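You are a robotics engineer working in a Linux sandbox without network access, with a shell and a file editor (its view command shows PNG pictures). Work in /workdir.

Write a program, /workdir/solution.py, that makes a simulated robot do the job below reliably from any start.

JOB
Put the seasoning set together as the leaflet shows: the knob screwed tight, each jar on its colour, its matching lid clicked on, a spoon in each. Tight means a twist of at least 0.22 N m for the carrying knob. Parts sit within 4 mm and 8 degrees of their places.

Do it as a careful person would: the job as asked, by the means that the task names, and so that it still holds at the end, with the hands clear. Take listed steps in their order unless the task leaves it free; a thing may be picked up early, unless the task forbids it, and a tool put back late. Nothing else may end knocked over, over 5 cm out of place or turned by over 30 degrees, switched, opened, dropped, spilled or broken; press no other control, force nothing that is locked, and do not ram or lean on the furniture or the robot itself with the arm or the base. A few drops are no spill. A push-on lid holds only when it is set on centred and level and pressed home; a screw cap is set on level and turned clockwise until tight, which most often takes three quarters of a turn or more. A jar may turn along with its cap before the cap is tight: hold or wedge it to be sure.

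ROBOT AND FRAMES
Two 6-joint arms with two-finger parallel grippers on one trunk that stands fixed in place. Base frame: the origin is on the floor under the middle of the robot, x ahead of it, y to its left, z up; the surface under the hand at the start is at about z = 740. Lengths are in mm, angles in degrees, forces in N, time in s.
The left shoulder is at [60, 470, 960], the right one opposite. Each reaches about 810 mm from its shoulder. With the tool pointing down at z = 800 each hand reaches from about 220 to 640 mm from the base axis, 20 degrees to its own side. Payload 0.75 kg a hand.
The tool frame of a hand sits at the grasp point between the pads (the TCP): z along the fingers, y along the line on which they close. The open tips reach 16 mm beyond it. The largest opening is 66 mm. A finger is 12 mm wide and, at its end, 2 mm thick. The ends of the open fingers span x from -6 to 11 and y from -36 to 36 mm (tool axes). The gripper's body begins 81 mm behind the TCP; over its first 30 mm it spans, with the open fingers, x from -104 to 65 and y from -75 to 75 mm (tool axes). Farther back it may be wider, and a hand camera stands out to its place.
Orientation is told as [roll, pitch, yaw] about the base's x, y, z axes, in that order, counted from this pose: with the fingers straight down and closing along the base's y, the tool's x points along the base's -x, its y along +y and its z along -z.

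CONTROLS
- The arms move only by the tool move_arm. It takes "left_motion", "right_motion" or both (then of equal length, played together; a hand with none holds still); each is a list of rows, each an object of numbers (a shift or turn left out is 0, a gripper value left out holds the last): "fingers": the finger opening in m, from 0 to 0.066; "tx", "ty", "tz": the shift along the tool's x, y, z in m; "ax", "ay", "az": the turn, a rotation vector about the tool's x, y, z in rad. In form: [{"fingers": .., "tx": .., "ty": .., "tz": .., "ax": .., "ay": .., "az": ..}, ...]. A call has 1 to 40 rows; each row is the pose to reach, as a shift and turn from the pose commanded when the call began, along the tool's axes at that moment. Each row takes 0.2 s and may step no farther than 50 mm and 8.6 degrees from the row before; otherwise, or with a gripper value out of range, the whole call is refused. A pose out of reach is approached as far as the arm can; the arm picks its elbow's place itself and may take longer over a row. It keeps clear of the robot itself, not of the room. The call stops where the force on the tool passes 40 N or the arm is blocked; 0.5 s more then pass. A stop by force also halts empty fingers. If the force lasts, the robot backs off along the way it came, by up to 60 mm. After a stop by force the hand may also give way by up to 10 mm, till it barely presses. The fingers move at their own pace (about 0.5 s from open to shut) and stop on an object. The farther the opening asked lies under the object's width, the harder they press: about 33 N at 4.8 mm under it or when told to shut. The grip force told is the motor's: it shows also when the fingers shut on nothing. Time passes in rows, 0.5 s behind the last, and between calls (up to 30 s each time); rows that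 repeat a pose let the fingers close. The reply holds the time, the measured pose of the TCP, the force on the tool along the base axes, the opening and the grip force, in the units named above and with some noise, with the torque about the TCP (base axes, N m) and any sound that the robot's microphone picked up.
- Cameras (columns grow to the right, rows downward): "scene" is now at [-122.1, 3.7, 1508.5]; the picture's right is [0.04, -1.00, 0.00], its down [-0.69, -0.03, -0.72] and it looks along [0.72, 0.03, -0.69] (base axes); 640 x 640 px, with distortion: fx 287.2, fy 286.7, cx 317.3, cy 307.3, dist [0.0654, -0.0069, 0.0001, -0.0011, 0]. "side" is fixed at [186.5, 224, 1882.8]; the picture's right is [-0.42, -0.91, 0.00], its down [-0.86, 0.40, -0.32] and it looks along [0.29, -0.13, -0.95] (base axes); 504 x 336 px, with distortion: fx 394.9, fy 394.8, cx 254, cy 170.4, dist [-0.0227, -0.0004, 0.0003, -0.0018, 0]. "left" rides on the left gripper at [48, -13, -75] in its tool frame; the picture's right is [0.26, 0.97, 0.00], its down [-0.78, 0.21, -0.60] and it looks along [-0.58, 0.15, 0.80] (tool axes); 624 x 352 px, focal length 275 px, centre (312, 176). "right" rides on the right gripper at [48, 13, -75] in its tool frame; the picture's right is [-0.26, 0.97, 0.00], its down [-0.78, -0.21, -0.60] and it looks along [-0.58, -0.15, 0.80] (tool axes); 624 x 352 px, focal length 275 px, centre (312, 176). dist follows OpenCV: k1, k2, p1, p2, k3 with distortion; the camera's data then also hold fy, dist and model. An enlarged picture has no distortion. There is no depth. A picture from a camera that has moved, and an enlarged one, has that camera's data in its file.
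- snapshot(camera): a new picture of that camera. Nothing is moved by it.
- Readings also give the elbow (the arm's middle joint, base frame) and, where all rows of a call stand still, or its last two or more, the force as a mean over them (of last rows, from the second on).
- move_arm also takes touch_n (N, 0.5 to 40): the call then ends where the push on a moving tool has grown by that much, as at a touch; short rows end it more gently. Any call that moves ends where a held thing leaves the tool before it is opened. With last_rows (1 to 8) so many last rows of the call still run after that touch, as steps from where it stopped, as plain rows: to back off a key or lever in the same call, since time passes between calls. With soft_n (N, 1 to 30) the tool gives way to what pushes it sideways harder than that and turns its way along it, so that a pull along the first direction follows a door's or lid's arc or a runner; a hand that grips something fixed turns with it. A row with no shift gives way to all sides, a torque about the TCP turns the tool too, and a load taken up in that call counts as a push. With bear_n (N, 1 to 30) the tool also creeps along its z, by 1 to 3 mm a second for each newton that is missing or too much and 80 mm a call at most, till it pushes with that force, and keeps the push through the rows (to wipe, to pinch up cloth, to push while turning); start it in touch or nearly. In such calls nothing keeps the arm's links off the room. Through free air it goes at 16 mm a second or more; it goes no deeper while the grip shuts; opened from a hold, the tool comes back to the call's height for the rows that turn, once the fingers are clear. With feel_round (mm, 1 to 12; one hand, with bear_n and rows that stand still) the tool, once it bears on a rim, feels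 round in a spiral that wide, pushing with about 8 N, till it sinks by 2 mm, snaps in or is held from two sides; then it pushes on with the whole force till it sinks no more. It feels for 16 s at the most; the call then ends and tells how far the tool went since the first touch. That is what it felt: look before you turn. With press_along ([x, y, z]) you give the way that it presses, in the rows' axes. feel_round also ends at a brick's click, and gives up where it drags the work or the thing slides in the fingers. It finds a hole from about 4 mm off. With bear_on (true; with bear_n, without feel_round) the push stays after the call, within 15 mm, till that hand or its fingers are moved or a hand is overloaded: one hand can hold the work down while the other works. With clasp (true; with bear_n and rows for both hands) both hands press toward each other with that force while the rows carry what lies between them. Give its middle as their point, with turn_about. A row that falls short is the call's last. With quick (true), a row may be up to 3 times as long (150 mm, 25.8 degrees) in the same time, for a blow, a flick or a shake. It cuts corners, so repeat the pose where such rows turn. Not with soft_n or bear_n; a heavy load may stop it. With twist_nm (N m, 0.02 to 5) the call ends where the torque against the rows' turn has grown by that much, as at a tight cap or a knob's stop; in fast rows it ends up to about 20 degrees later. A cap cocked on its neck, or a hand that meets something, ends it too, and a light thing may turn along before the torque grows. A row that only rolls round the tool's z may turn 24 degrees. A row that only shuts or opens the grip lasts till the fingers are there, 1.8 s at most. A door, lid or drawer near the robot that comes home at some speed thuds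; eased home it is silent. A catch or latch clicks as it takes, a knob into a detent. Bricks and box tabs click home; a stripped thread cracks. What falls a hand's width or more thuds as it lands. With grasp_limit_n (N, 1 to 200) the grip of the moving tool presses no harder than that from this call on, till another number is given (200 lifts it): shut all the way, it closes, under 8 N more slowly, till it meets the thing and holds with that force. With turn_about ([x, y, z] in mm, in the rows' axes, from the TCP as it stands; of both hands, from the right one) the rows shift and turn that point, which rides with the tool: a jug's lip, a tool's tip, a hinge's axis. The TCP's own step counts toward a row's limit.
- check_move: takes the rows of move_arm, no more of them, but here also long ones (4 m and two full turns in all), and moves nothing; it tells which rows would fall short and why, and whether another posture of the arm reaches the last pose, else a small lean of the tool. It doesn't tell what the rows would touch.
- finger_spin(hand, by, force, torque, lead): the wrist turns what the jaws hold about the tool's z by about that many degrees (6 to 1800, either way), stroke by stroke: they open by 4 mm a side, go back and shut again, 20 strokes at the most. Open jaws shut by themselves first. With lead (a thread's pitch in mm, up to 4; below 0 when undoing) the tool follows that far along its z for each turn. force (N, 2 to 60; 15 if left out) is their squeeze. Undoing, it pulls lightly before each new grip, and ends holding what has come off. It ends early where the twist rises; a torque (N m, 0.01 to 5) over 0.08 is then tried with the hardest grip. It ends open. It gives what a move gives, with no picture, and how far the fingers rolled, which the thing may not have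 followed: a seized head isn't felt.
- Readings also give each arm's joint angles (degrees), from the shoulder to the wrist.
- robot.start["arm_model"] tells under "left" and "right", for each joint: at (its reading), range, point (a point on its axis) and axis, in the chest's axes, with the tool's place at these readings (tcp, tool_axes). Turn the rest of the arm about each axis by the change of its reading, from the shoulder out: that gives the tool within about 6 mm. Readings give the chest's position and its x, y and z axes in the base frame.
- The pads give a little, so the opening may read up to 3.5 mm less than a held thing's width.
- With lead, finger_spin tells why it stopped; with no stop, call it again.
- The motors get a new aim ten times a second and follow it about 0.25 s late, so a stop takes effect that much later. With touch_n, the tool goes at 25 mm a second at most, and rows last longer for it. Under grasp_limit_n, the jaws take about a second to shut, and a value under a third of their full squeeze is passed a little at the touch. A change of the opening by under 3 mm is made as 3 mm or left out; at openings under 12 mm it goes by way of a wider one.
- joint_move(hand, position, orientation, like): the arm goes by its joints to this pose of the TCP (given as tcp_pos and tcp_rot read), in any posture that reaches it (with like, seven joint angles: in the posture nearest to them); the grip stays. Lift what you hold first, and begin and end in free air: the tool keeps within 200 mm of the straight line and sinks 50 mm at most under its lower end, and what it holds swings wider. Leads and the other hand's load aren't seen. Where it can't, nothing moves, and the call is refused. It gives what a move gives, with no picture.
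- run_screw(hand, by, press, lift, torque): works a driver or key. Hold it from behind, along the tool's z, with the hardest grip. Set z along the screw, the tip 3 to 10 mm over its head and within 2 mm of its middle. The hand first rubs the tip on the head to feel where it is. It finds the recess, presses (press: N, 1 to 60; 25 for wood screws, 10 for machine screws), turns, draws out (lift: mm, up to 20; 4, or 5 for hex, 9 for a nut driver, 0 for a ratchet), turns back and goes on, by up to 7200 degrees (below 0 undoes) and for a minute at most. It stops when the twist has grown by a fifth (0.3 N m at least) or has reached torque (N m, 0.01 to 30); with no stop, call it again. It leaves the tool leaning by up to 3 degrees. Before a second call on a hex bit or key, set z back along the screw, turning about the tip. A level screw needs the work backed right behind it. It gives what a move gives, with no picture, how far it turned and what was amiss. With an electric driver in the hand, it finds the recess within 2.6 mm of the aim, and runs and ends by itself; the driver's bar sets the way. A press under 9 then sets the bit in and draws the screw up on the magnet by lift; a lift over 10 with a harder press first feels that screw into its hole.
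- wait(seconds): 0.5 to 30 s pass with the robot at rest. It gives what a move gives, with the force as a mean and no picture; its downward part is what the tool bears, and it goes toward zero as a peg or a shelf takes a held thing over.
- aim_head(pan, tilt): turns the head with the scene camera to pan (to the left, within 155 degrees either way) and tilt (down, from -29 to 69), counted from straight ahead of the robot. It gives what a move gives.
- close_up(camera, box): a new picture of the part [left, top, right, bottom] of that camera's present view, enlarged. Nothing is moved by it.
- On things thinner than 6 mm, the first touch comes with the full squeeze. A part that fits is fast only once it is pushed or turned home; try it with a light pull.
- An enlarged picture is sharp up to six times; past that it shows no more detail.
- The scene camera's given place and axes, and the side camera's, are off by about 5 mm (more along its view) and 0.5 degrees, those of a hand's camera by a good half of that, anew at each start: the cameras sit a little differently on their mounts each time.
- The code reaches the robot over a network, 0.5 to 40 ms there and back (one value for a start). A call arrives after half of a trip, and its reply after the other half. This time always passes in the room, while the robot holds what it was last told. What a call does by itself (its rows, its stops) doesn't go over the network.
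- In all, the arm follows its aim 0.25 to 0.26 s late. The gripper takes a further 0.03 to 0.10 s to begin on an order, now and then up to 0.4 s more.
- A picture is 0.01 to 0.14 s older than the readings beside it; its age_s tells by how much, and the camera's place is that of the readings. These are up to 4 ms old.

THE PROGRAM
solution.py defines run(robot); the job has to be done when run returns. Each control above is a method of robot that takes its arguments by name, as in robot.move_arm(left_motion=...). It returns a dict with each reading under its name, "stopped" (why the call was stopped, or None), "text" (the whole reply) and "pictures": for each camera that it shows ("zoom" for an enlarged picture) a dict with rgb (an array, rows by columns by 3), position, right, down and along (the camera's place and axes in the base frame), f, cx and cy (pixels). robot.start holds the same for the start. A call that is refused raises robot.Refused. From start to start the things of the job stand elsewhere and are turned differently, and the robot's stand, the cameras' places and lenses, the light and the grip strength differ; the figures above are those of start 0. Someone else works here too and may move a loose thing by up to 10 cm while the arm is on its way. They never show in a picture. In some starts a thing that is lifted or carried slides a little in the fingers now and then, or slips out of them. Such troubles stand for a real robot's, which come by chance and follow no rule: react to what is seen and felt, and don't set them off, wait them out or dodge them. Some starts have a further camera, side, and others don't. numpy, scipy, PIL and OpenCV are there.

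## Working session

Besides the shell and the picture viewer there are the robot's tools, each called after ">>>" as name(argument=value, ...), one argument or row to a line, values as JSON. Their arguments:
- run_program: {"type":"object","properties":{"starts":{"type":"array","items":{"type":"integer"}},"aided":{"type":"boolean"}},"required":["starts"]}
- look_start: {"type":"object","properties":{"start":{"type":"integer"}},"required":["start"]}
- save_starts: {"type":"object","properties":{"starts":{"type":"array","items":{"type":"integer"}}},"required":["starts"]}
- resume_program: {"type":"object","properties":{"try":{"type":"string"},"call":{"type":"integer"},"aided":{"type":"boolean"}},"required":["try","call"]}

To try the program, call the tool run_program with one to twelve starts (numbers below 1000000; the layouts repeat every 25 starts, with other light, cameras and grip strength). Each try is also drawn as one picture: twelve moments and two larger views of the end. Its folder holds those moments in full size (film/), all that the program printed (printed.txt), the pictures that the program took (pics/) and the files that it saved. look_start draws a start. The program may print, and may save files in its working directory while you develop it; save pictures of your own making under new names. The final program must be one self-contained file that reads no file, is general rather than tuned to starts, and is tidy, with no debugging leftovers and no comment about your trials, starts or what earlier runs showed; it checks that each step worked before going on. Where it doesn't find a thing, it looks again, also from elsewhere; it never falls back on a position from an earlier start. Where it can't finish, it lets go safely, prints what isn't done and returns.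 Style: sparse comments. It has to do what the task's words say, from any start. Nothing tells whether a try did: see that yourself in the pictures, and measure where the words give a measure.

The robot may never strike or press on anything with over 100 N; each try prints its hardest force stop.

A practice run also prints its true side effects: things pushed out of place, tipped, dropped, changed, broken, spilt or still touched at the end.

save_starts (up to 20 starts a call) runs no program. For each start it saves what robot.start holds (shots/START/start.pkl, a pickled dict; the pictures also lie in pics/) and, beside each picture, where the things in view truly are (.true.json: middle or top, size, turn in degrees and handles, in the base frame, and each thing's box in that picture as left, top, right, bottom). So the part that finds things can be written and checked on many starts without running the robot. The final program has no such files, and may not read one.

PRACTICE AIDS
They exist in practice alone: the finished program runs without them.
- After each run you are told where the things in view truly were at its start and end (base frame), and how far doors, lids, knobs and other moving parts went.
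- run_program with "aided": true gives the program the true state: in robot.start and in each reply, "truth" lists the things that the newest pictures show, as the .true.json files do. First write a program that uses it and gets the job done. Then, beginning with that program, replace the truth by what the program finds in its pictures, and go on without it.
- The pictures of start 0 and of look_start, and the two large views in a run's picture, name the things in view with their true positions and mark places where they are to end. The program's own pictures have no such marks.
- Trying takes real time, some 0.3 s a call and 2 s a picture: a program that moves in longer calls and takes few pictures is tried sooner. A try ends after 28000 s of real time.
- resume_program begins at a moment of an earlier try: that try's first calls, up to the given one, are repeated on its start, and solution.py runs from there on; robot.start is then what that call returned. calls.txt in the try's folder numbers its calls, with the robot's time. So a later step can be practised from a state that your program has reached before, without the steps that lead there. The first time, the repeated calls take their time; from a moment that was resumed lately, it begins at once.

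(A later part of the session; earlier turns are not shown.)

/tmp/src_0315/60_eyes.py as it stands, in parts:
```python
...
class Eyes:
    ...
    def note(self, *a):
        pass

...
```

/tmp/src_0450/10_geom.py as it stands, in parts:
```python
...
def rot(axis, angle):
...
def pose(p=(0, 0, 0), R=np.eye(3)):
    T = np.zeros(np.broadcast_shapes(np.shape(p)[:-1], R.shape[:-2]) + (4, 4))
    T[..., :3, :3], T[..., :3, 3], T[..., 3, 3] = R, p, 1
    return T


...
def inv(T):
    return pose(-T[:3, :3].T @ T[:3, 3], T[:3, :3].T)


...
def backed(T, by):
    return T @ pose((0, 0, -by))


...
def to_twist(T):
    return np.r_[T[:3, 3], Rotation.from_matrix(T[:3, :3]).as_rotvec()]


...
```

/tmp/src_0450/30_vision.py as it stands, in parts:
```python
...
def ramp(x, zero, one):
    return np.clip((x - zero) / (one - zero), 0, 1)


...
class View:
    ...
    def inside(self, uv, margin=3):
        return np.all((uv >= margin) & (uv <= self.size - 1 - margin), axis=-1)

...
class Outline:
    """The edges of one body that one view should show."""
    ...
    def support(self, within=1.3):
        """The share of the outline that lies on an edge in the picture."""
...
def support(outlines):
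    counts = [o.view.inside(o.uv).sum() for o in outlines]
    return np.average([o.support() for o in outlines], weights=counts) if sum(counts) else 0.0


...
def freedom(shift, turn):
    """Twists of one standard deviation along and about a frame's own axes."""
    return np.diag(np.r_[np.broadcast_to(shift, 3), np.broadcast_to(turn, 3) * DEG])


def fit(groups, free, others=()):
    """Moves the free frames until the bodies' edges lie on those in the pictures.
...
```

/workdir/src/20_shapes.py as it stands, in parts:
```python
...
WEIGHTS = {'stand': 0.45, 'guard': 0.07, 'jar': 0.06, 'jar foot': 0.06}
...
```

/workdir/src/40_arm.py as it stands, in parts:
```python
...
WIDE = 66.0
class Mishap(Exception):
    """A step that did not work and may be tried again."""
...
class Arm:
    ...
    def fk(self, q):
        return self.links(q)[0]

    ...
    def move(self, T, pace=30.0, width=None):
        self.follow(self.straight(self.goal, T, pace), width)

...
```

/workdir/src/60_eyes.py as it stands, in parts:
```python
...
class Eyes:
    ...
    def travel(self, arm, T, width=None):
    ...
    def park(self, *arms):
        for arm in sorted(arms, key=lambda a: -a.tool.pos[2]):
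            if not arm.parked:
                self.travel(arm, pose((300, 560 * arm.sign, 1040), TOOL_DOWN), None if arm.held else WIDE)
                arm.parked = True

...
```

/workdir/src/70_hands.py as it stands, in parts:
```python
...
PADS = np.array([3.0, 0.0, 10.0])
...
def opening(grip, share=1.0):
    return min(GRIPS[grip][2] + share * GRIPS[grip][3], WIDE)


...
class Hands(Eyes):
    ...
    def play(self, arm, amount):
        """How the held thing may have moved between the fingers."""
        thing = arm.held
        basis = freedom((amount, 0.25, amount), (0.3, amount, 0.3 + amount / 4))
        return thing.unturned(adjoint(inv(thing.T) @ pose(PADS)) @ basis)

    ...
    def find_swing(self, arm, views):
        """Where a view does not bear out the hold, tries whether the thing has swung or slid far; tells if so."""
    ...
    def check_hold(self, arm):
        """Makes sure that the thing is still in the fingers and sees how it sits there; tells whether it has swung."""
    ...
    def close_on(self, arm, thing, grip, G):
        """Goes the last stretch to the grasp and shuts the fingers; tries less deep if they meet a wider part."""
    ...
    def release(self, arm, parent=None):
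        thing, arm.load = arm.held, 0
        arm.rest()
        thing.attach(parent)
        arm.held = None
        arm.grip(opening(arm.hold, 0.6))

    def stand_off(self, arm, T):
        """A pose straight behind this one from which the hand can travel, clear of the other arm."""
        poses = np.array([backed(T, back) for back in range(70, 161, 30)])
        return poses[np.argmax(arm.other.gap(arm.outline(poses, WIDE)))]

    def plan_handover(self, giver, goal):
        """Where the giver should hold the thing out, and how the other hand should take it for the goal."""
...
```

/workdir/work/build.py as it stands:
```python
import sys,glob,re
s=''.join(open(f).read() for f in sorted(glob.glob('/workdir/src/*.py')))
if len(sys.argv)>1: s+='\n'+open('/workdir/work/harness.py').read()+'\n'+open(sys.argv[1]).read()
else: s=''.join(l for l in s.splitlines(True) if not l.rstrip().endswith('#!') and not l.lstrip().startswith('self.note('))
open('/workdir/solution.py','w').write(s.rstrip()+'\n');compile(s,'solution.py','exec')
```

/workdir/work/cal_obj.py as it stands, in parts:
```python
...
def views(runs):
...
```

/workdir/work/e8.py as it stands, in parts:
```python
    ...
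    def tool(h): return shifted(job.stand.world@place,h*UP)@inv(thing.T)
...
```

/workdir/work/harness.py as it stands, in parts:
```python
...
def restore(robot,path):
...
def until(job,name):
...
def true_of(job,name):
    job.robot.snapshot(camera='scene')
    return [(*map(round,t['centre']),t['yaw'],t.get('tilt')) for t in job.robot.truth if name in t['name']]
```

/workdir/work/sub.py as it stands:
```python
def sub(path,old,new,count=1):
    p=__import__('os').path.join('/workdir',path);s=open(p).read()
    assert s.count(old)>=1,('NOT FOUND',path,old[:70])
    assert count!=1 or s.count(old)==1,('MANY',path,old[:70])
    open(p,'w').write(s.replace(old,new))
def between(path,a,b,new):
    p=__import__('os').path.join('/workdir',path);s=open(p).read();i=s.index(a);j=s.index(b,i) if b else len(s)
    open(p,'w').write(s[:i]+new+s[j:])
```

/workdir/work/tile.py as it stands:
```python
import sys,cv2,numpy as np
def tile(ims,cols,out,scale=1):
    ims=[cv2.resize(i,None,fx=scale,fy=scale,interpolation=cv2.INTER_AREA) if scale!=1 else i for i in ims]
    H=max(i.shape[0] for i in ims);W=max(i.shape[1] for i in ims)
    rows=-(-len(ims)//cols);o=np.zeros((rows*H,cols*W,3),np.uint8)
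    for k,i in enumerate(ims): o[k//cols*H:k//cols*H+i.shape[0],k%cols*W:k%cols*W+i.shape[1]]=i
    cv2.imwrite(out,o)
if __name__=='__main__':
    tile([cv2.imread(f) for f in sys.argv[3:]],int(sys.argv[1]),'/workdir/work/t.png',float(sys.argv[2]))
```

>>> run_program(
  starts=[102,84,86,87,88,89],
  aided=true,
)

```text
start 102: the program ran to its end; ended at 1488 s after 929 calls; force stops 0; side effects: none; picture: runs/044_start102/film.png
truly, at the start (base frame, mm): seasoning stand base middle [524.0, 28.0, 815.0], turned 85.0 degrees; short spacer middle [359.0, 131.0, 751.0], turned 134.0 degrees; jar guard middle [474.0, 301.0, 754.0], turned -90.0 degrees; long spacer middle [617.0, 330.0, 775.0], turned -145.0 degrees; red spoon jar middle [519.0, -160.0, 775.0], turned -54.0 degrees; stopper spoon middle [373.0, 441.0, 786.0], turned 121.0 degrees; yellow spoon jar middle [362.0, -178.0, 775.0], turned -22.0 degrees; stopper spoon middle [364.0, 489.0, 755.0], turned -170.0 degrees; green spoon jar middle [631.0, -276.0, 775.0], turned -104.0 degrees; stopper spoon middle [551.0, 171.0, 755.0], turned -10.0 degrees; blue spoon jar middle [361.0, -346.0, 775.0], turned -176.0 degrees; stopper spoon middle [353.0, 377.0, 755.0], turned 83.0 degrees; carrying knob middle [294.0, 130.0, 756.0], turned -174.0 degrees; red jar lid middle [292.0, -2.0, 747.0], turned 179.0 degrees; yellow jar lid middle [481.0, -313.0, 747.0], turned -86.0 degrees; green jar lid middle [387.0, -82.0, 747.0], turned -103.0 degrees
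truly, at the end (base frame, mm): seasoning stand base middle [385.0, -128.0, 815.0], turned 138.0 degrees; short spacer middle [386.0, -129.0, 769.0], turned 23.0 degrees; jar guard middle [386.0, -129.0, 794.0], turned 137.0 degrees; long spacer middle [386.0, -128.0, 843.0], turned 151.0 degrees; red spoon jar middle [447.0, -125.0, 788.0], turned 81.0 degrees; stopper spoon middle [383.0, -67.0, 813.0], turned -99.0 degrees; yellow spoon jar middle [383.0, -67.0, 788.0], turned -117.0 degrees; stopper spoon middle [325.0, -129.0, 813.0], turned -82.0 degrees; green spoon jar middle [325.0, -130.0, 788.0], turned -86.0 degrees; stopper spoon middle [387.0, -188.0, 813.0], turned -80.0 degrees; blue spoon jar middle [387.0, -188.0, 788.0], turned -128.0 degrees; stopper spoon middle [447.0, -125.0, 813.0], turned 35.0 degrees; carrying knob middle [385.0, -128.0, 894.0], turned -132.0 degrees; red jar lid middle [447.0, -125.0, 821.0], turned -103.0 degrees; yellow jar lid middle [383.0, -67.0, 821.0], turned 0.0 degrees; green jar lid middle [325.0, -130.0, 821.0], turned -114.0 degrees
[192] STOP stopped in row 3 (left hand): the held thing left the tool; the commanded pose is now the 
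Trouble with guard: the left arm did not get through: stopped in row 3 (left hand): the held thing left the tool; the commanded pose is now the measured one.
  [193] Trouble with spoon in the yellow jar: the spoon cannot be put down as it is held.
  [756] done real 1327

start 84: the program ran to its end; ended at 1378 s after 847 calls; force stops 0; side effects: none; picture: runs/044_start84/film.png
truly, at the start (base frame, mm): seasoning stand base middle [629.0, -101.0, 815.0], turned 100.0 degrees; short spacer middle [714.0, 218.0, 751.0], turned 146.0 degrees; jar guard middle [490.0, 129.0, 754.0], turned -179.0 degrees; long spacer middle [492.0, -26.0, 775.0], turned 62.0 degrees; red spoon jar middle [589.0, -426.0, 775.0], turned -19.0 degrees; stopper spoon middle [352.0, 357.0, 755.0], turned -155.0 degrees; yellow spoon jar middle [403.0, -72.0, 775.0], turned 20.0 degrees; stopper spoon middle [532.0, 382.0, 755.0], turned -102.0 degrees; green spoon jar middle [568.0, -312.0, 775.0], turned 104.0 degrees; stopper spoon middle [297.0, 151.0, 755.0], turned 21.0 degrees; blue spoon jar middle [418.0, -187.0, 775.0], turned -91.0 degrees; stopper spoon middle [730.0, 367.0, 755.0], turned 141.0 degrees; carrying knob middle [352.0, 269.0, 756.0], turned -29.0 degrees; red jar lid middle [398.0, -455.0, 747.0], turned -102.0 degrees; yellow jar lid middle [498.0, -474.0, 747.0], turned 53.0 degrees; green jar lid middle [335.0, -194.0, 747.0], turned -85.0 degrees
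truly, at the end (base frame, mm): seasoning stand base middle [392.0, -107.0, 815.0], turned -161.0 degrees; short spacer middle [392.0, -106.0, 769.0], turned -2.0 degrees; jar guard middle [392.0, -106.0, 794.0], turned 110.0 degrees; long spacer middle [392.0, -107.0, 843.0], turned 152.0 degrees; red spoon jar middle [418.0, -53.0, 788.0], turned -118.0 degrees; stopper spoon middle [417.0, -52.0, 813.0], turned -47.0 degrees; yellow spoon jar middle [337.0, -81.0, 788.0], turned -35.0 degrees; stopper spoon middle [366.0, -161.0, 813.0], turned -101.0 degrees; green spoon jar middle [367.0, -161.0, 788.0], turned 128.0 degrees; stopper spoon middle [338.0, -81.0, 813.0], turned 36.0 degrees; blue spoon jar middle [447.0, -133.0, 788.0], turned 3.0 degrees; stopper spoon middle [447.0, -132.0, 813.0], turned 13.0 degrees; carrying knob middle [392.0, -107.0, 894.0], turned 25.0 degrees; red jar lid middle [418.0, -53.0, 821.0], turned 15.0 degrees; yellow jar lid middle [337.0, -81.0, 821.0], turned 178.0 degrees; green jar lid middle [367.0, -161.0, 821.0], turned -134.0 degrees
Trouble with spoon in the green jar: the spoon cannot be taken where it is.
  [733] done real 1260

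start 86: the program ran to its end; ended at 1482 s after 936 calls; force stops 0; side effects: none; picture: runs/044_start86/film.png
truly, at the start (base frame, mm): seasoning stand base middle [508.0, 53.0, 815.0], turned 91.0 degrees; short spacer middle [280.0, -44.0, 751.0], turned 5.0 degrees; jar guard middle [536.0, 287.0, 754.0], turned -109.0 degrees; long spacer middle [263.0, 283.0, 775.0], turned 161.0 degrees; red spoon jar middle [628.0, -103.0, 775.0], turned 161.0 degrees; stopper spoon middle [339.0, 363.0, 756.0], turned -85.0 degrees; yellow spoon jar middle [586.0, -192.0, 775.0], turned -55.0 degrees; stopper spoon middle [574.0, 549.0, 755.0], turned -102.0 degrees; green spoon jar middle [398.0, -296.0, 775.0], turned -103.0 degrees; stopper spoon middle [281.0, 418.0, 755.0], turned -3.0 degrees; blue spoon jar middle [443.0, -176.0, 775.0], turned -88.0 degrees; stopper spoon middle [372.0, 264.0, 755.0], turned 166.0 degrees; carrying knob middle [357.0, 145.0, 756.0], turned 85.0 degrees; red jar lid middle [351.0, -8.0, 747.0], turned 78.0 degrees; yellow jar lid middle [321.0, -144.0, 747.0], turned -72.0 degrees; green jar lid middle [420.0, -379.0, 747.0], turned -74.0 degrees
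truly, at the end (base frame, mm): seasoning stand base middle [393.0, -108.0, 815.0], turned 135.0 degrees; short spacer middle [394.0, -108.0, 769.0], turned -83.0 degrees; jar guard middle [393.0, -107.0, 794.0], turned 134.0 degrees; long spacer middle [393.0, -108.0, 843.0], turned 111.0 degrees; red spoon jar middle [455.0, -110.0, 788.0], turned -110.0 degrees; stopper spoon middle [454.0, -109.0, 813.0], turned -73.0 degrees; yellow spoon jar middle [394.0, -46.0, 788.0], turned -131.0 degrees; stopper spoon middle [393.0, -167.0, 813.0], turned -170.0 degrees; green spoon jar middle [334.0, -106.0, 788.0], turned -104.0 degrees; stopper spoon middle [334.0, -106.0, 813.0], turned 54.0 degrees; blue spoon jar middle [393.0, -168.0, 788.0], turned -67.0 degrees; stopper spoon middle [394.0, -46.0, 813.0], turned 12.0 degrees; carrying knob middle [393.0, -108.0, 894.0], turned 47.0 degrees; red jar lid middle [455.0, -110.0, 821.0], turned 137.0 degrees; yellow jar lid middle [394.0, -46.0, 821.0], turned 146.0 degrees; green jar lid middle [334.0, -106.0, 821.0], turned -60.0 degrees
Trouble with moving the stand: the fingers missed the yellow lid.
  [84] Trouble with moving the stand: the blue jar is not in the hand.
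  [101] Trouble with spoon in the red jar: the fingers missed the spoon.
  [651] Trouble with spoon in the green jar: the fingers missed the spoon.
  [779] Trouble with spoon in the blue jar: the spoon is not where it seemed to be.
  [857] done real 1376

start 87: the program ran to its end; ended at 1351 s after 829 calls; force stops 0; side effects: none; picture: runs/044_start87/film.png
truly, at the start (base frame, mm): seasoning stand base middle [567.0, -78.0, 815.0], turned -100.0 degrees; short spacer middle [358.0, 165.0, 748.0], turned 89.0 degrees; jar guard middle [493.0, 126.0, 754.0], turned -89.0 degrees; long spacer middle [638.0, 137.0, 775.0], turned -12.0 degrees; red spoon jar middle [346.0, -216.0, 775.0], turned -58.0 degrees; stopper spoon middle [593.0, 307.0, 756.0], turned -169.0 degrees; yellow spoon jar middle [522.0, -224.0, 775.0], turned 111.0 degrees; stopper spoon middle [307.0, 233.0, 755.0], turned 35.0 degrees; green spoon jar middle [444.0, -328.0, 775.0], turned 65.0 degrees; stopper spoon middle [415.0, 322.0, 756.0], turned 90.0 degrees; blue spoon jar middle [628.0, -287.0, 775.0], turned -151.0 degrees; stopper spoon middle [325.0, 344.0, 755.0], turned 62.0 degrees; carrying knob middle [395.0, -114.0, 756.0], turned -171.0 degrees; red jar lid middle [472.0, -491.0, 747.0], turned 0.0 degrees; yellow jar lid middle [252.0, -97.0, 747.0], turned -61.0 degrees; green jar lid middle [532.0, -399.0, 747.0], turned -80.0 degrees
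truly, at the end (base frame, mm): seasoning stand base middle [384.0, -109.0, 815.0], turned -132.0 degrees; short spacer middle [384.0, -109.0, 769.0], turned -107.0 degrees; jar guard middle [384.0, -109.0, 794.0], turned -133.0 degrees; long spacer middle [384.0, -110.0, 843.0], turned -48.0 degrees; red spoon jar middle [381.0, -49.0, 788.0], turned -152.0 degrees; stopper spoon middle [443.0, -105.0, 813.0], turned -75.0 degrees; yellow spoon jar middle [323.0, -112.0, 788.0], turned 106.0 degrees; stopper spoon middle [324.0, -111.0, 813.0], turned 24.0 degrees; green spoon jar middle [387.0, -172.0, 788.0], turned 104.0 degrees; stopper spoon middle [386.0, -172.0, 813.0], turned 22.0 degrees; blue spoon jar middle [444.0, -105.0, 788.0], turned -30.0 degrees; stopper spoon middle [380.0, -49.0, 813.0], turned 87.0 degrees; carrying knob middle [384.0, -109.0, 894.0], turned -159.0 degrees; red jar lid middle [381.0, -49.0, 821.0], turned 130.0 degrees; yellow jar lid middle [323.0, -112.0, 821.0], turned -88.0 degrees; green jar lid middle [387.0, -172.0, 821.0], turned -48.0 degrees
done real 1252

start 88: the program ran to its end; ended at 1327 s after 822 calls; force stops 0; side effects: none; picture: runs/044_start88/film.png
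truly, at the start (base frame, mm): seasoning stand base middle [529.0, -70.0, 815.0], turned 2.0 degrees; short spacer middle [299.0, 12.0, 751.0], turned -10.0 degrees; jar guard middle [450.0, 135.0, 754.0], turned -170.0 degrees; long spacer middle [540.0, 436.0, 775.0], turned 30.0 degrees; red spoon jar middle [608.0, -243.0, 775.0], turned -1.0 degrees; stopper spoon middle [610.0, 206.0, 756.0], turned -97.0 degrees; yellow spoon jar middle [384.0, -259.0, 775.0], turned 3.0 degrees; stopper spoon middle [617.0, 386.0, 755.0], turned 133.0 degrees; green spoon jar middle [299.0, -333.0, 775.0], turned -35.0 degrees; stopper spoon middle [597.0, 95.0, 756.0], turned 42.0 degrees; blue spoon jar middle [505.0, -227.0, 775.0], turned -120.0 degrees; stopper spoon middle [281.0, 402.0, 755.0], turned -30.0 degrees; carrying knob middle [249.0, 92.0, 756.0], turned 98.0 degrees; red jar lid middle [374.0, -76.0, 747.0], turned 3.0 degrees; yellow jar lid middle [425.0, -364.0, 747.0], turned 4.0 degrees; green jar lid middle [287.0, -95.0, 747.0], turned 79.0 degrees
truly, at the end (base frame, mm): seasoning stand base middle [385.0, -123.0, 815.0], turned 33.0 degrees; short spacer middle [385.0, -123.0, 769.0], turned -42.0 degrees; jar guard middle [384.0, -124.0, 794.0], turned -149.0 degrees; long spacer middle [385.0, -123.0, 843.0], turned -70.0 degrees; red spoon jar middle [371.0, -183.0, 788.0], turned 16.0 degrees; stopper spoon middle [326.0, -110.0, 813.0], turned -104.0 degrees; yellow spoon jar middle [443.0, -137.0, 788.0], turned 112.0 degrees; stopper spoon middle [443.0, -136.0, 813.0], turned 13.0 degrees; green spoon jar middle [398.0, -64.0, 788.0], turned -129.0 degrees; stopper spoon middle [398.0, -64.0, 813.0], turned 43.0 degrees; blue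 spoon jar middle [326.0, -110.0, 788.0], turned -147.0 degrees; stopper spoon middle [370.0, -184.0, 813.0], turned 59.0 degrees; carrying knob middle [385.0, -123.0, 894.0], turned 81.0 degrees; red jar lid middle [371.0, -183.0, 821.0], turned -93.0 degrees; yellow jar lid middle [443.0, -137.0, 821.0], turned -39.0 degrees; green jar lid middle [398.0, -64.0, 821.0], turned 134.0 degrees
done real 1216

start 89: the program ran to its end; ended at 1395 s after 830 calls; force stops 0; side effects: none; picture: runs/044_start89/film.png
truly, at the start (base frame, mm): seasoning stand base middle [504.0, -57.0, 815.0], turned -88.0 degrees; short spacer middle [269.0, 307.0, 751.0], turned -89.0 degrees; jar guard middle [495.0, 179.0, 754.0], turned -91.0 degrees; long spacer middle [307.0, 262.0, 775.0], turned 35.0 degrees; red spoon jar middle [289.0, -98.0, 775.0], turned -165.0 degrees; stopper spoon middle [585.0, 330.0, 755.0], turned -171.0 degrees; yellow spoon jar middle [322.0, -396.0, 775.0], turned 52.0 degrees; stopper spoon middle [408.0, 396.0, 755.0], turned -133.0 degrees; green spoon jar middle [386.0, -230.0, 775.0], turned -160.0 degrees; stopper spoon middle [634.0, 231.0, 756.0], turned 73.0 degrees; blue spoon jar middle [536.0, -313.0, 775.0], turned -161.0 degrees; stopper spoon middle [617.0, 145.0, 755.0], turned -2.0 degrees; carrying knob middle [370.0, 222.0, 756.0], turned -94.0 degrees; red jar lid middle [286.0, -258.0, 747.0], turned 1.0 degrees; yellow jar lid middle [446.0, -443.0, 747.0], turned 63.0 degrees; green jar lid middle [646.0, -125.0, 747.0], turned 168.0 degrees
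truly, at the end (base frame, mm): seasoning stand base middle [392.0, -108.0, 815.0], turned -43.0 degrees; short spacer middle [392.0, -109.0, 769.0], turned -158.0 degrees; jar guard middle [392.0, -108.0, 794.0], turned 136.0 degrees; long spacer middle [392.0, -108.0, 843.0], turned -49.0 degrees; red spoon jar middle [331.0, -109.0, 788.0], turned 159.0 degrees; stopper spoon middle [393.0, -168.0, 813.0], turned -39.0 degrees; yellow spoon jar middle [393.0, -168.0, 788.0], turned 99.0 degrees; stopper spoon middle [330.0, -109.0, 813.0], turned -92.0 degrees; green spoon jar middle [453.0, -106.0, 788.0], turned -99.0 degrees; stopper spoon middle [452.0, -107.0, 813.0], turned 32.0 degrees; blue spoon jar middle [390.0, -48.0, 788.0], turned 132.0 degrees; stopper spoon middle [390.0, -47.0, 813.0], turned 58.0 degrees; carrying knob middle [392.0, -108.0, 894.0], turned 174.0 degrees; red jar lid middle [331.0, -109.0, 821.0], turned 168.0 degrees; yellow jar lid middle [393.0, -168.0, 821.0], turned 102.0 degrees; green jar lid middle [453.0, -106.0, 821.0], turned -101.0 degrees
done real 1198
```

```bash
cd /workdir; echo == 86; grep -B5 -A7 "FAILED" runs/044_start86/log.txt | grep -v "recover\|== rec" | cut -c1-150; echo == 102;  grep -B9 -A10 "FAILED.*spoon" runs/044_start102/log.txt | cut -c1-170;  echo == 84;  grep -B3 -A12 "FAILED" runs/044_start84/log.txt | cut -c1-170
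```

```text
== 86
[72] hold red lid 0.91 [ 0.   0.1 -0.2  0.2 -0.1 -0. ] [1.09 0.92]
[76] relocate yellow lid right lid 1.7
[78] sight yellow lid 0.74 [0.7 0.4 0.4]
[80] sight yellow lid 0.82 [ 5.8  2.5 -0.6]
[82] gripped yellow lid 0.0 [-0.4 -0.  -0.2]
** FAILED Mishap('the fingers missed the yellow lid')
[93] found yellow lid 0.88 [ 391. -104.  747.]
[93] station [ 390. -100.] ['blue jar', 'yellow lid'] [-58.31 -33.6 ]
[93] relocate blue jar right jar 2.0
[95] sight blue jar 0.69 [-0.3  0.4 -1.3]
[97] sight blue jar 0.71 [-0.1 -0.3 -0.4]
[100] gripped blue jar 51.2 [ 0.7 -0.   0.7]
** FAILED Mishap('the blue jar is not in the hand')
[111] found blue jar 0.78 [ 439. -172.  775.]
[111] station [ 390. -100.] ['yellow lid', 'blue jar'] [-58.11 -33.51]
[115] examine yellow lid 0.76 0.87 [ 392. -103.  747.] [0. 0. 1.]
[115] examine yellow lid 0.75 0.87 [ 392. -103.  747.] [0. 0. 1.]
[115] relocate yellow lid right lid 3.0
--
[642] hold spoon 0.33 [ 0.  -0.2 -0.3 -0.1  0.  -0. ] [0.51 0.32]
[642] swing [0.65 0.15 0.22 0.14 0.29 0.24 0.28 0.   0.33 0.   0.14] [0. 0. 0. 0. 0. 0.]
[645] take spoon 0.26 0.89 0.0 [ 2.2  0.5 -0.3 -0.6 -0.5 -0.8]
[647] take spoon 0.34 0.81 0.0 [ 2.8 -1.3 -2.8 -0.8 -0.6 -1.5]
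[649] gripped spoon 0.0 [-0.6  0.2 -0.3]
** FAILED Mishap('the fingers missed the spoon')
[655] hold spoon 0.04 [-0.   0.1  0.1  0.1  0.  -0. ] [0.22 0.02]
[655] swing [0.65 0.06 0.03 0.09 0.   0.02 0.02 0.   0.04 0.   0.03] [0. 0. 0. 0. 0. 0.]
[668] fetch spoon None
[668] for handover left stem 0.8 [ 0.14  0.03 -0.99]
[670] sight spoon 0.72 [ 1.3 -1.8 -3.3]
--
[770] hold spoon 0.21 [-0.  -0.2  0.2 -0.2  0.   0. ] [0.39 0.18]
[770] swing [0.65 0.21 0.27 0.32 0.26 0.02 0.28 0.   0.29 0.4  0.38] [0. 0. 0. 0. 0. 0.]
[773] take spoon 0.22 0.82 0.0 [-1.8  3.1  1.8  0.3  0.4  0.1]
[775] take spoon 0.33 0.67 0.0 [-2.7  2.6  2.7  0.7  0.7  1. ]
[777] gripped spoon 0.0 [-0.3  1.2  0.5]
** FAILED Mishap('the fingers missed the spoon')
[783] hold spoon 0.01 [-0.  -0.   0.1 -0.   0.   0. ] [0.19 0.  ]
[783] swing [0.65 0.07 0.01 0.03 0.01 0.   0.04 0.   0.05 0.48 0.07] [0. 0. 0. 0. 0. 0.]
[800] examine spoon 0.83 0.72 [444. 172. 752.] [ 0.74 -0.65 -0.17]
[800] examine spoon 0.15 0.72 [444. 172. 752.] [ 0.74 -0.65 -0.17]
[800] fetch spoon None
--
[842] inspect spoon 0.44 0.82 0.57 0.77 0.84 0.61 0.72 0.95 0.83 0.46 0.94 0.7 0.9 0.94 [-0.3 -0.1  0.5 -0.5 -0.   0. ]
== spoon_green_jar call 842 t=1333.2 real=1233 incalls=1009
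[853] found spoon 0.37 [488. 512. 786.]
[857] examine spoon 0.26 0.27 [524. 539. 762.] [ 0.61  0.77 -0.17]
[857] examine spoon 0.12 0.27 [524. 539. 762.] [ 0.61  0.77 -0.17]
** FAILED Mishap('the spoon is not where it seemed to be')
[876] found spoon 0.6 [565. 553. 754.]
[880] examine spoon 0.67 0.52 [565. 554. 754.] [-0.96  0.23 -0.17]
[880] examine spoon 0.41 0.52 [565. 554. 754.] [-0.96  0.23 -0.17]
[880] fetch spoon None
[880] for handover left stem 10.1 [-0.06 -0.46 -0.89]
== 102
[742] down 0 [0.  0.5 0.8]
[746] inspect spoon 0.61 0.82 0.74 0.0 0.86 0.75 0.0 0.0 0.94 0.93 0.94 [-1.2 -0.3  1.  -0.3  0.4 -0. ]
== spoon_red_jar call 746 t=1179.5 real=1064 incalls=906
[746] fetch spoon None
[746] relocate spoon left spoon 7.2
[749] sight spoon 0.76 [-0.5 -3.3  0.1]
[751] sight spoon 0.71 [0.3 0.2 0.1]
[754] gripped spoon 16.5 [ 0.6  1.5 -0.3]
[756] hold spoon 0.6 [-0.8 -0.1 -1.9 -0.   0.1  0. ] [0.78 0.78]
** FAILED Mishap('the spoon cannot be put down as it is held')
** recover
== rec2 call 756 t=1195.4 real=1075 incalls=914
[758] hold spoon 0.61 [-0.2 -0.1 -0.  -0.   0.1 -0. ] [0.79 0.67]
[771] found spoon 0.71 [447. 299. 755.]
[771] found spoon 0.78 [361. 495. 755.]
[775] examine spoon 0.79 0.76 [363. 493. 751.] [-0.19 -0.97 -0.16]
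[775] examine spoon 0.2 0.76 [363. 493. 751.] [-0.19 -0.97 -0.16]
[775] fetch spoon None
[775] for handover left stem 4.2 [ 0.08 -0.22 -0.97]
[778] sight spoon 0.78 [-1.8 -2.7  0.9]
== 84
[733] inspect spoon 0.64 0.81 0.84 0.62 0.0 0.0 0.79 0.78 0.0 0.0 0.84 0.44 0.64 0.6 0.64 [-0.   1.  -1.3  0.4 -0.3 -0. ]
== spoon_yellow_jar call 733 t=1184.4 real=1110 incalls=917
[733] fetch spoon None
** FAILED Mishap('the spoon cannot be taken where it is')
** recover
== rec1 call 733 t=1184.4 real=1111 incalls=917
[749] examine spoon 0.52 0.68 [532. 390. 754.] [-0.96  0.17 -0.21]
[749] examine spoon 0.43 0.68 [532. 390. 754.] [-0.96  0.17 -0.21]
[749] fetch spoon None
[749] for handover left cornered stem 22.2 [-0.39 -0.26 -0.88]
[752] sight spoon 0.71 [ 0.4 -0.2 -0.3]
[756] gripped spoon 2.7 [ 0.5 -1.1 -3.1]
[758] hold spoon 0.71 [ 0.3  0.5 -0.9  2.3 -1.6 -0. ] [0.89 0.71]
[758] handover spoon 3.5 [[-0.48, -0.84, -0.26], [420.0, 60.0, 1010.0]] [ 0.56  0.46 -0.69] [-0. -0. -1.]
[760] hold spoon 0.58 [ 0.6  0.2 -0.1  0.3 -1.2  0. ] [0.77 0.68]
[763] take spoon 0.65 0.21 0.33 [-0.8  5.7 -2.5  0.2  0.1 -0.2]
```

```bash
cd /workdir; grep -B9 "^\[642\] hold\|^\[770\] hold" runs/044_start86/log.txt | cut -c1-150; python3 work/tile.py 4 0.62 runs/044_start86/n063[3-9]* runs/044_start86/n064[0-7]* runs/044_start86/n076[2-9]* runs/044_start86/n077[0-5]*
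```

```text
[627] press 6 [0.3 0.1 0.3] [0.2, 0.4, 12.7] True
[631] inspect blue lid 0.18 0.79 0.9 0.91 0.8 0.8 0.53 0.83 0.72 0.62 0.69 0.76 0.8 [-0.6  0.5  2.1  0.2  1.2  0. ]
== blue_lid call 631 t=1000.7 real=968 incalls=782
[631] fetch spoon None
[631] for handover left stem 0.4 [-0.    0.13 -0.99]
[634] sight spoon 0.77 [-3.6 -3.3 -0.3]
[638] gripped spoon 3.1 [-0.4  0.4 -0.1]
[640] hold spoon 0.56 [-0.5  0.4  0.3  0.4  0.2  0. ] [0.74 0.62]
[640] handover spoon 3.6 [[0.41, -0.71, -0.57], [340.0, 0.0, 1060.0]] [ 0.41  0.72 -0.56] [-0.  0. -1.]
[642] hold spoon 0.33 [ 0.  -0.2 -0.3 -0.1  0.  -0. ] [0.51 0.32]
--
== spoon_yellow_jar call 754 t=1192.1 real=1114 incalls=911
[760] examine spoon 0.78 0.57 [426. 150. 751.] [ 0.77 -0.62 -0.13]
[760] examine spoon 0.32 0.57 [426. 150. 751.] [ 0.77 -0.62 -0.13]
[760] fetch spoon None
[760] for handover left stem 0.0 [-0.02  0.02 -1.  ]
[762] sight spoon 0.83 [-0.1 -0.2  0. ]
[766] gripped spoon 3.1 [0.5 0.4 1.7]
[768] hold spoon 0.84 [-4.9 -0.1 -1.4 -0.   0.7  0. ] [0.71 0.84]
[768] handover spoon 2.9 [[0.41, -0.71, -0.57], [340.0, 60.0, 1060.0]] [ 0.36  0.78 -0.51] [-0.  0. -1.]
[770] hold spoon 0.21 [-0.  -0.2  0.2 -0.2  0.   0. ] [0.39 0.18]
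```

View /workdir/work/t.png

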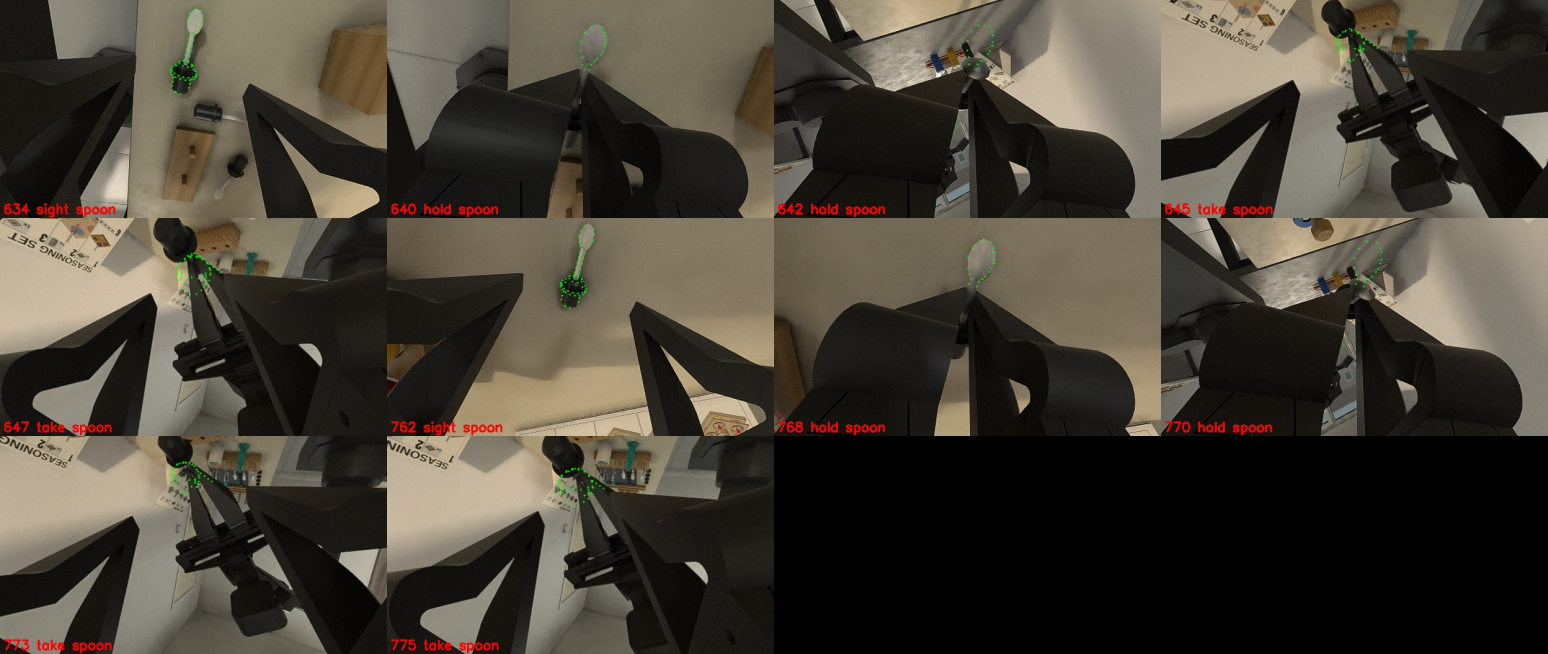

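```bash
cd /workdir; cat > /tmp/ed6.py <<'E'
import sys;sys.path.insert(0,'/workdir/work')
from sub import *
H='/workdir/src/70_hands.py'
between(H,"    def find_swing","    def check_hold",'''    def find_swing(self, arm, views):
        """Where a view does not bear out the hold, tries whether the thing has swung or slid far; tells if so."""
        thing, last = arm.held, arm.held.T
        watched = views[-1].camera is not arm.camera

        def agreement():
            outlines = [Outline(view, thing, self.things) for view in views]
            return min(o.support() * ramp(o.view.inside(o.uv).sum(), 10, 35) for o in outlines)

        turns = (10, 20, 32, 45, 60, 75) if thing.kind == 'spoon' else (10, 20, 32, 45, 60)
        guesses = [pose(PADS, rot(1, sign * turn)) @ pose(-PADS) @ last for turn in turns for sign in (1, -1)]
        guesses += [backed(last, slide) for slide in (7, -7, 13, -13, 19, -19) if watched]
        results = [(max(agreement() + 0.15, 0.5 if watched else 0.65), last)]
        for thing.T in guesses if agreement() < (0.4 if watched else 0.45) else ():
            for amount in (4, 1.5):
                fit([(view, [thing], 2 * amount + 1) for view in views], {thing: self.play(arm, amount)}, self.things)
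            results.append((agreement(), thing.T))
        thing.T = max(results, key=lambda r: r[0])[1]
        self.note('swing', None, None, np.round([r[0] for r in results], 2), to_twist(inv(last) @ thing.T)) if len(results) > 1 else 0  #!
        return thing.T is not last

''')
between(H,"    def hand_over","    def carry",'''    def reach_for(self, taker, G):
        """Brings the open hand up to what the other one holds out; backs away if that has swung. Tells which."""
        giver, thing = taker.other, taker.other.held
        start = self.stand_off(taker, thing.world @ G)
        self.travel(taker, start, WIDE)
        for back, width in ((60, WIDE), (28, opening(thing.kind))):
            taker.move(backed(thing.world @ G, back), 15, width)
            view = taker.view()
            view.blockers = list(taker.fingers.values())
            outlines, _ = fit([(view, [thing, *giver.fingers.values()], back / 5)],
                              {giver.tool: freedom(back / 15, 0.7), thing: self.play(giver, 0.7)}, giver.body)
            self.note('take ' + thing.name, view, outlines, to_twist(inv(giver.fk(giver.q)) @ giver.tool.T))
            view.blockers += giver.body
            if self.find_swing(giver, [view]):
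                taker.move(start, 15)
                self.park(taker)
                return False
        return True

    def hand_over(self, giver, goal):
        thing, taker = giver.held, giver.other
        for _ in range(4):
            offer, G = self.plan_handover(giver, goal)
            self.travel(giver, offer)
            if not self.check_hold(giver) and self.reach_for(taker, G):
                break
        else:
            raise Mishap(f'the {thing.name} keeps swinging in the fingers')
        grasped = self.close_on(taker, thing, thing.kind, G)
        self.release(giver, taker.tool)
        thing.T, taker.held, taker.load = grasped, thing, WEIGHTS.get(thing.kind, 0)
        giver.move(self.stand_off(giver, giver.fk(giver.goal)), 20)
        self.park(giver)
        self.check_hold(taker)
        return taker

''')
E
python3 /tmp/ed6.py; cat > work/e18.py <<'E'
def experiment(robot):
    job=restore(robot,'/workdir/runs/044_start86/cp_blue_lid.pkl');until(job,'spoon in the green jar');print(true_of(job,'spoon'))
E
python3 work/build.py work/e18.py
```

```text
(no output)
```

>>> resume_program(
  try="044_start86",
  call=631,
  aided=true,
)

```text
start 86: the program ran to its end; ended at 1155 s after 94 calls; force stops 0; side effects: none; picture: runs/045_start86/film.png
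truly, at the start (base frame, mm): seasoning stand base middle [508.0, 53.0, 815.0], turned 91.0 degrees; short spacer middle [280.0, -44.0, 751.0], turned 5.0 degrees; jar guard middle [536.0, 287.0, 754.0], turned -109.0 degrees; long spacer middle [263.0, 283.0, 775.0], turned 161.0 degrees; red spoon jar middle [628.0, -103.0, 775.0], turned 161.0 degrees; stopper spoon middle [339.0, 363.0, 756.0], turned -85.0 degrees; yellow spoon jar middle [586.0, -192.0, 775.0], turned -55.0 degrees; stopper spoon middle [574.0, 549.0, 755.0], turned -102.0 degrees; green spoon jar middle [398.0, -296.0, 775.0], turned -103.0 degrees; stopper spoon middle [281.0, 418.0, 755.0], turned -3.0 degrees; blue spoon jar middle [443.0, -176.0, 775.0], turned -88.0 degrees; stopper spoon middle [372.0, 264.0, 755.0], turned 166.0 degrees; carrying knob middle [357.0, 145.0, 756.0], turned 85.0 degrees; red jar lid middle [351.0, -8.0, 747.0], turned 78.0 degrees; yellow jar lid middle [321.0, -144.0, 747.0], turned -72.0 degrees; green jar lid middle [420.0, -379.0, 747.0], turned -74.0 degrees
truly, at the end (base frame, mm): seasoning stand base middle [393.0, -108.0, 815.0], turned 135.0 degrees; short spacer middle [394.0, -108.0, 769.0], turned -83.0 degrees; jar guard middle [393.0, -107.0, 794.0], turned 134.0 degrees; long spacer middle [393.0, -108.0, 843.0], turned 111.0 degrees; red spoon jar middle [455.0, -110.0, 788.0], turned -110.0 degrees; stopper spoon middle [394.0, -45.0, 813.0], turned -29.0 degrees; yellow spoon jar middle [394.0, -46.0, 788.0], turned -131.0 degrees; stopper spoon middle [574.0, 549.0, 755.0], turned -102.0 degrees; green spoon jar middle [334.0, -106.0, 788.0], turned -104.0 degrees; stopper spoon middle [455.0, -109.0, 813.0], turned 9.0 degrees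; blue spoon jar middle [392.0, -168.0, 788.0], turned -67.0 degrees; stopper spoon middle [372.0, 264.0, 755.0], turned 166.0 degrees; carrying knob middle [393.0, -108.0, 894.0], turned 47.0 degrees; red jar lid middle [455.0, -110.0, 821.0], turned 137.0 degrees; yellow jar lid middle [394.0, -46.0, 821.0], turned 146.0 degrees; green jar lid middle [334.0, -106.0, 821.0], turned -60.0 degrees
[(455, -110, 788, -110.0, 0), (394, -45, 813, -29.0, 0), (394, -46, 788, -131.0, 0), (574, 549, 755, -102.0, 101), (334, -106, 788, -104.0, 0), (455, -109, 813, 9.0, 0), (392, -168, 788, -67.0, 0), (372, 264, 755, 166.0, 101)]
```

```bash
cd /workdir && python3 work/build.py && wc solution.py && wc -l src/* && ls runs | tail -20
```

```text
  2249  13602 112977 solution.py
   213 src/10_geom.py
   133 src/20_shapes.py
   279 src/30_vision.py
   128 src/35_search.py
   253 src/40_arm.py
    90 src/50_room.py
   301 src/60_eyes.py
   370 src/70_hands.py
   515 src/80_job.py
  2282 total
041_start64
042_start51
042_start53
042_start54
042_start56
042_start57
042_start58
043_start59
043_start60
043_start62
043_start75
043_start77
043_start80
044_start102
044_start84
044_start86
044_start87
044_start88
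044_start89
045_start86
```

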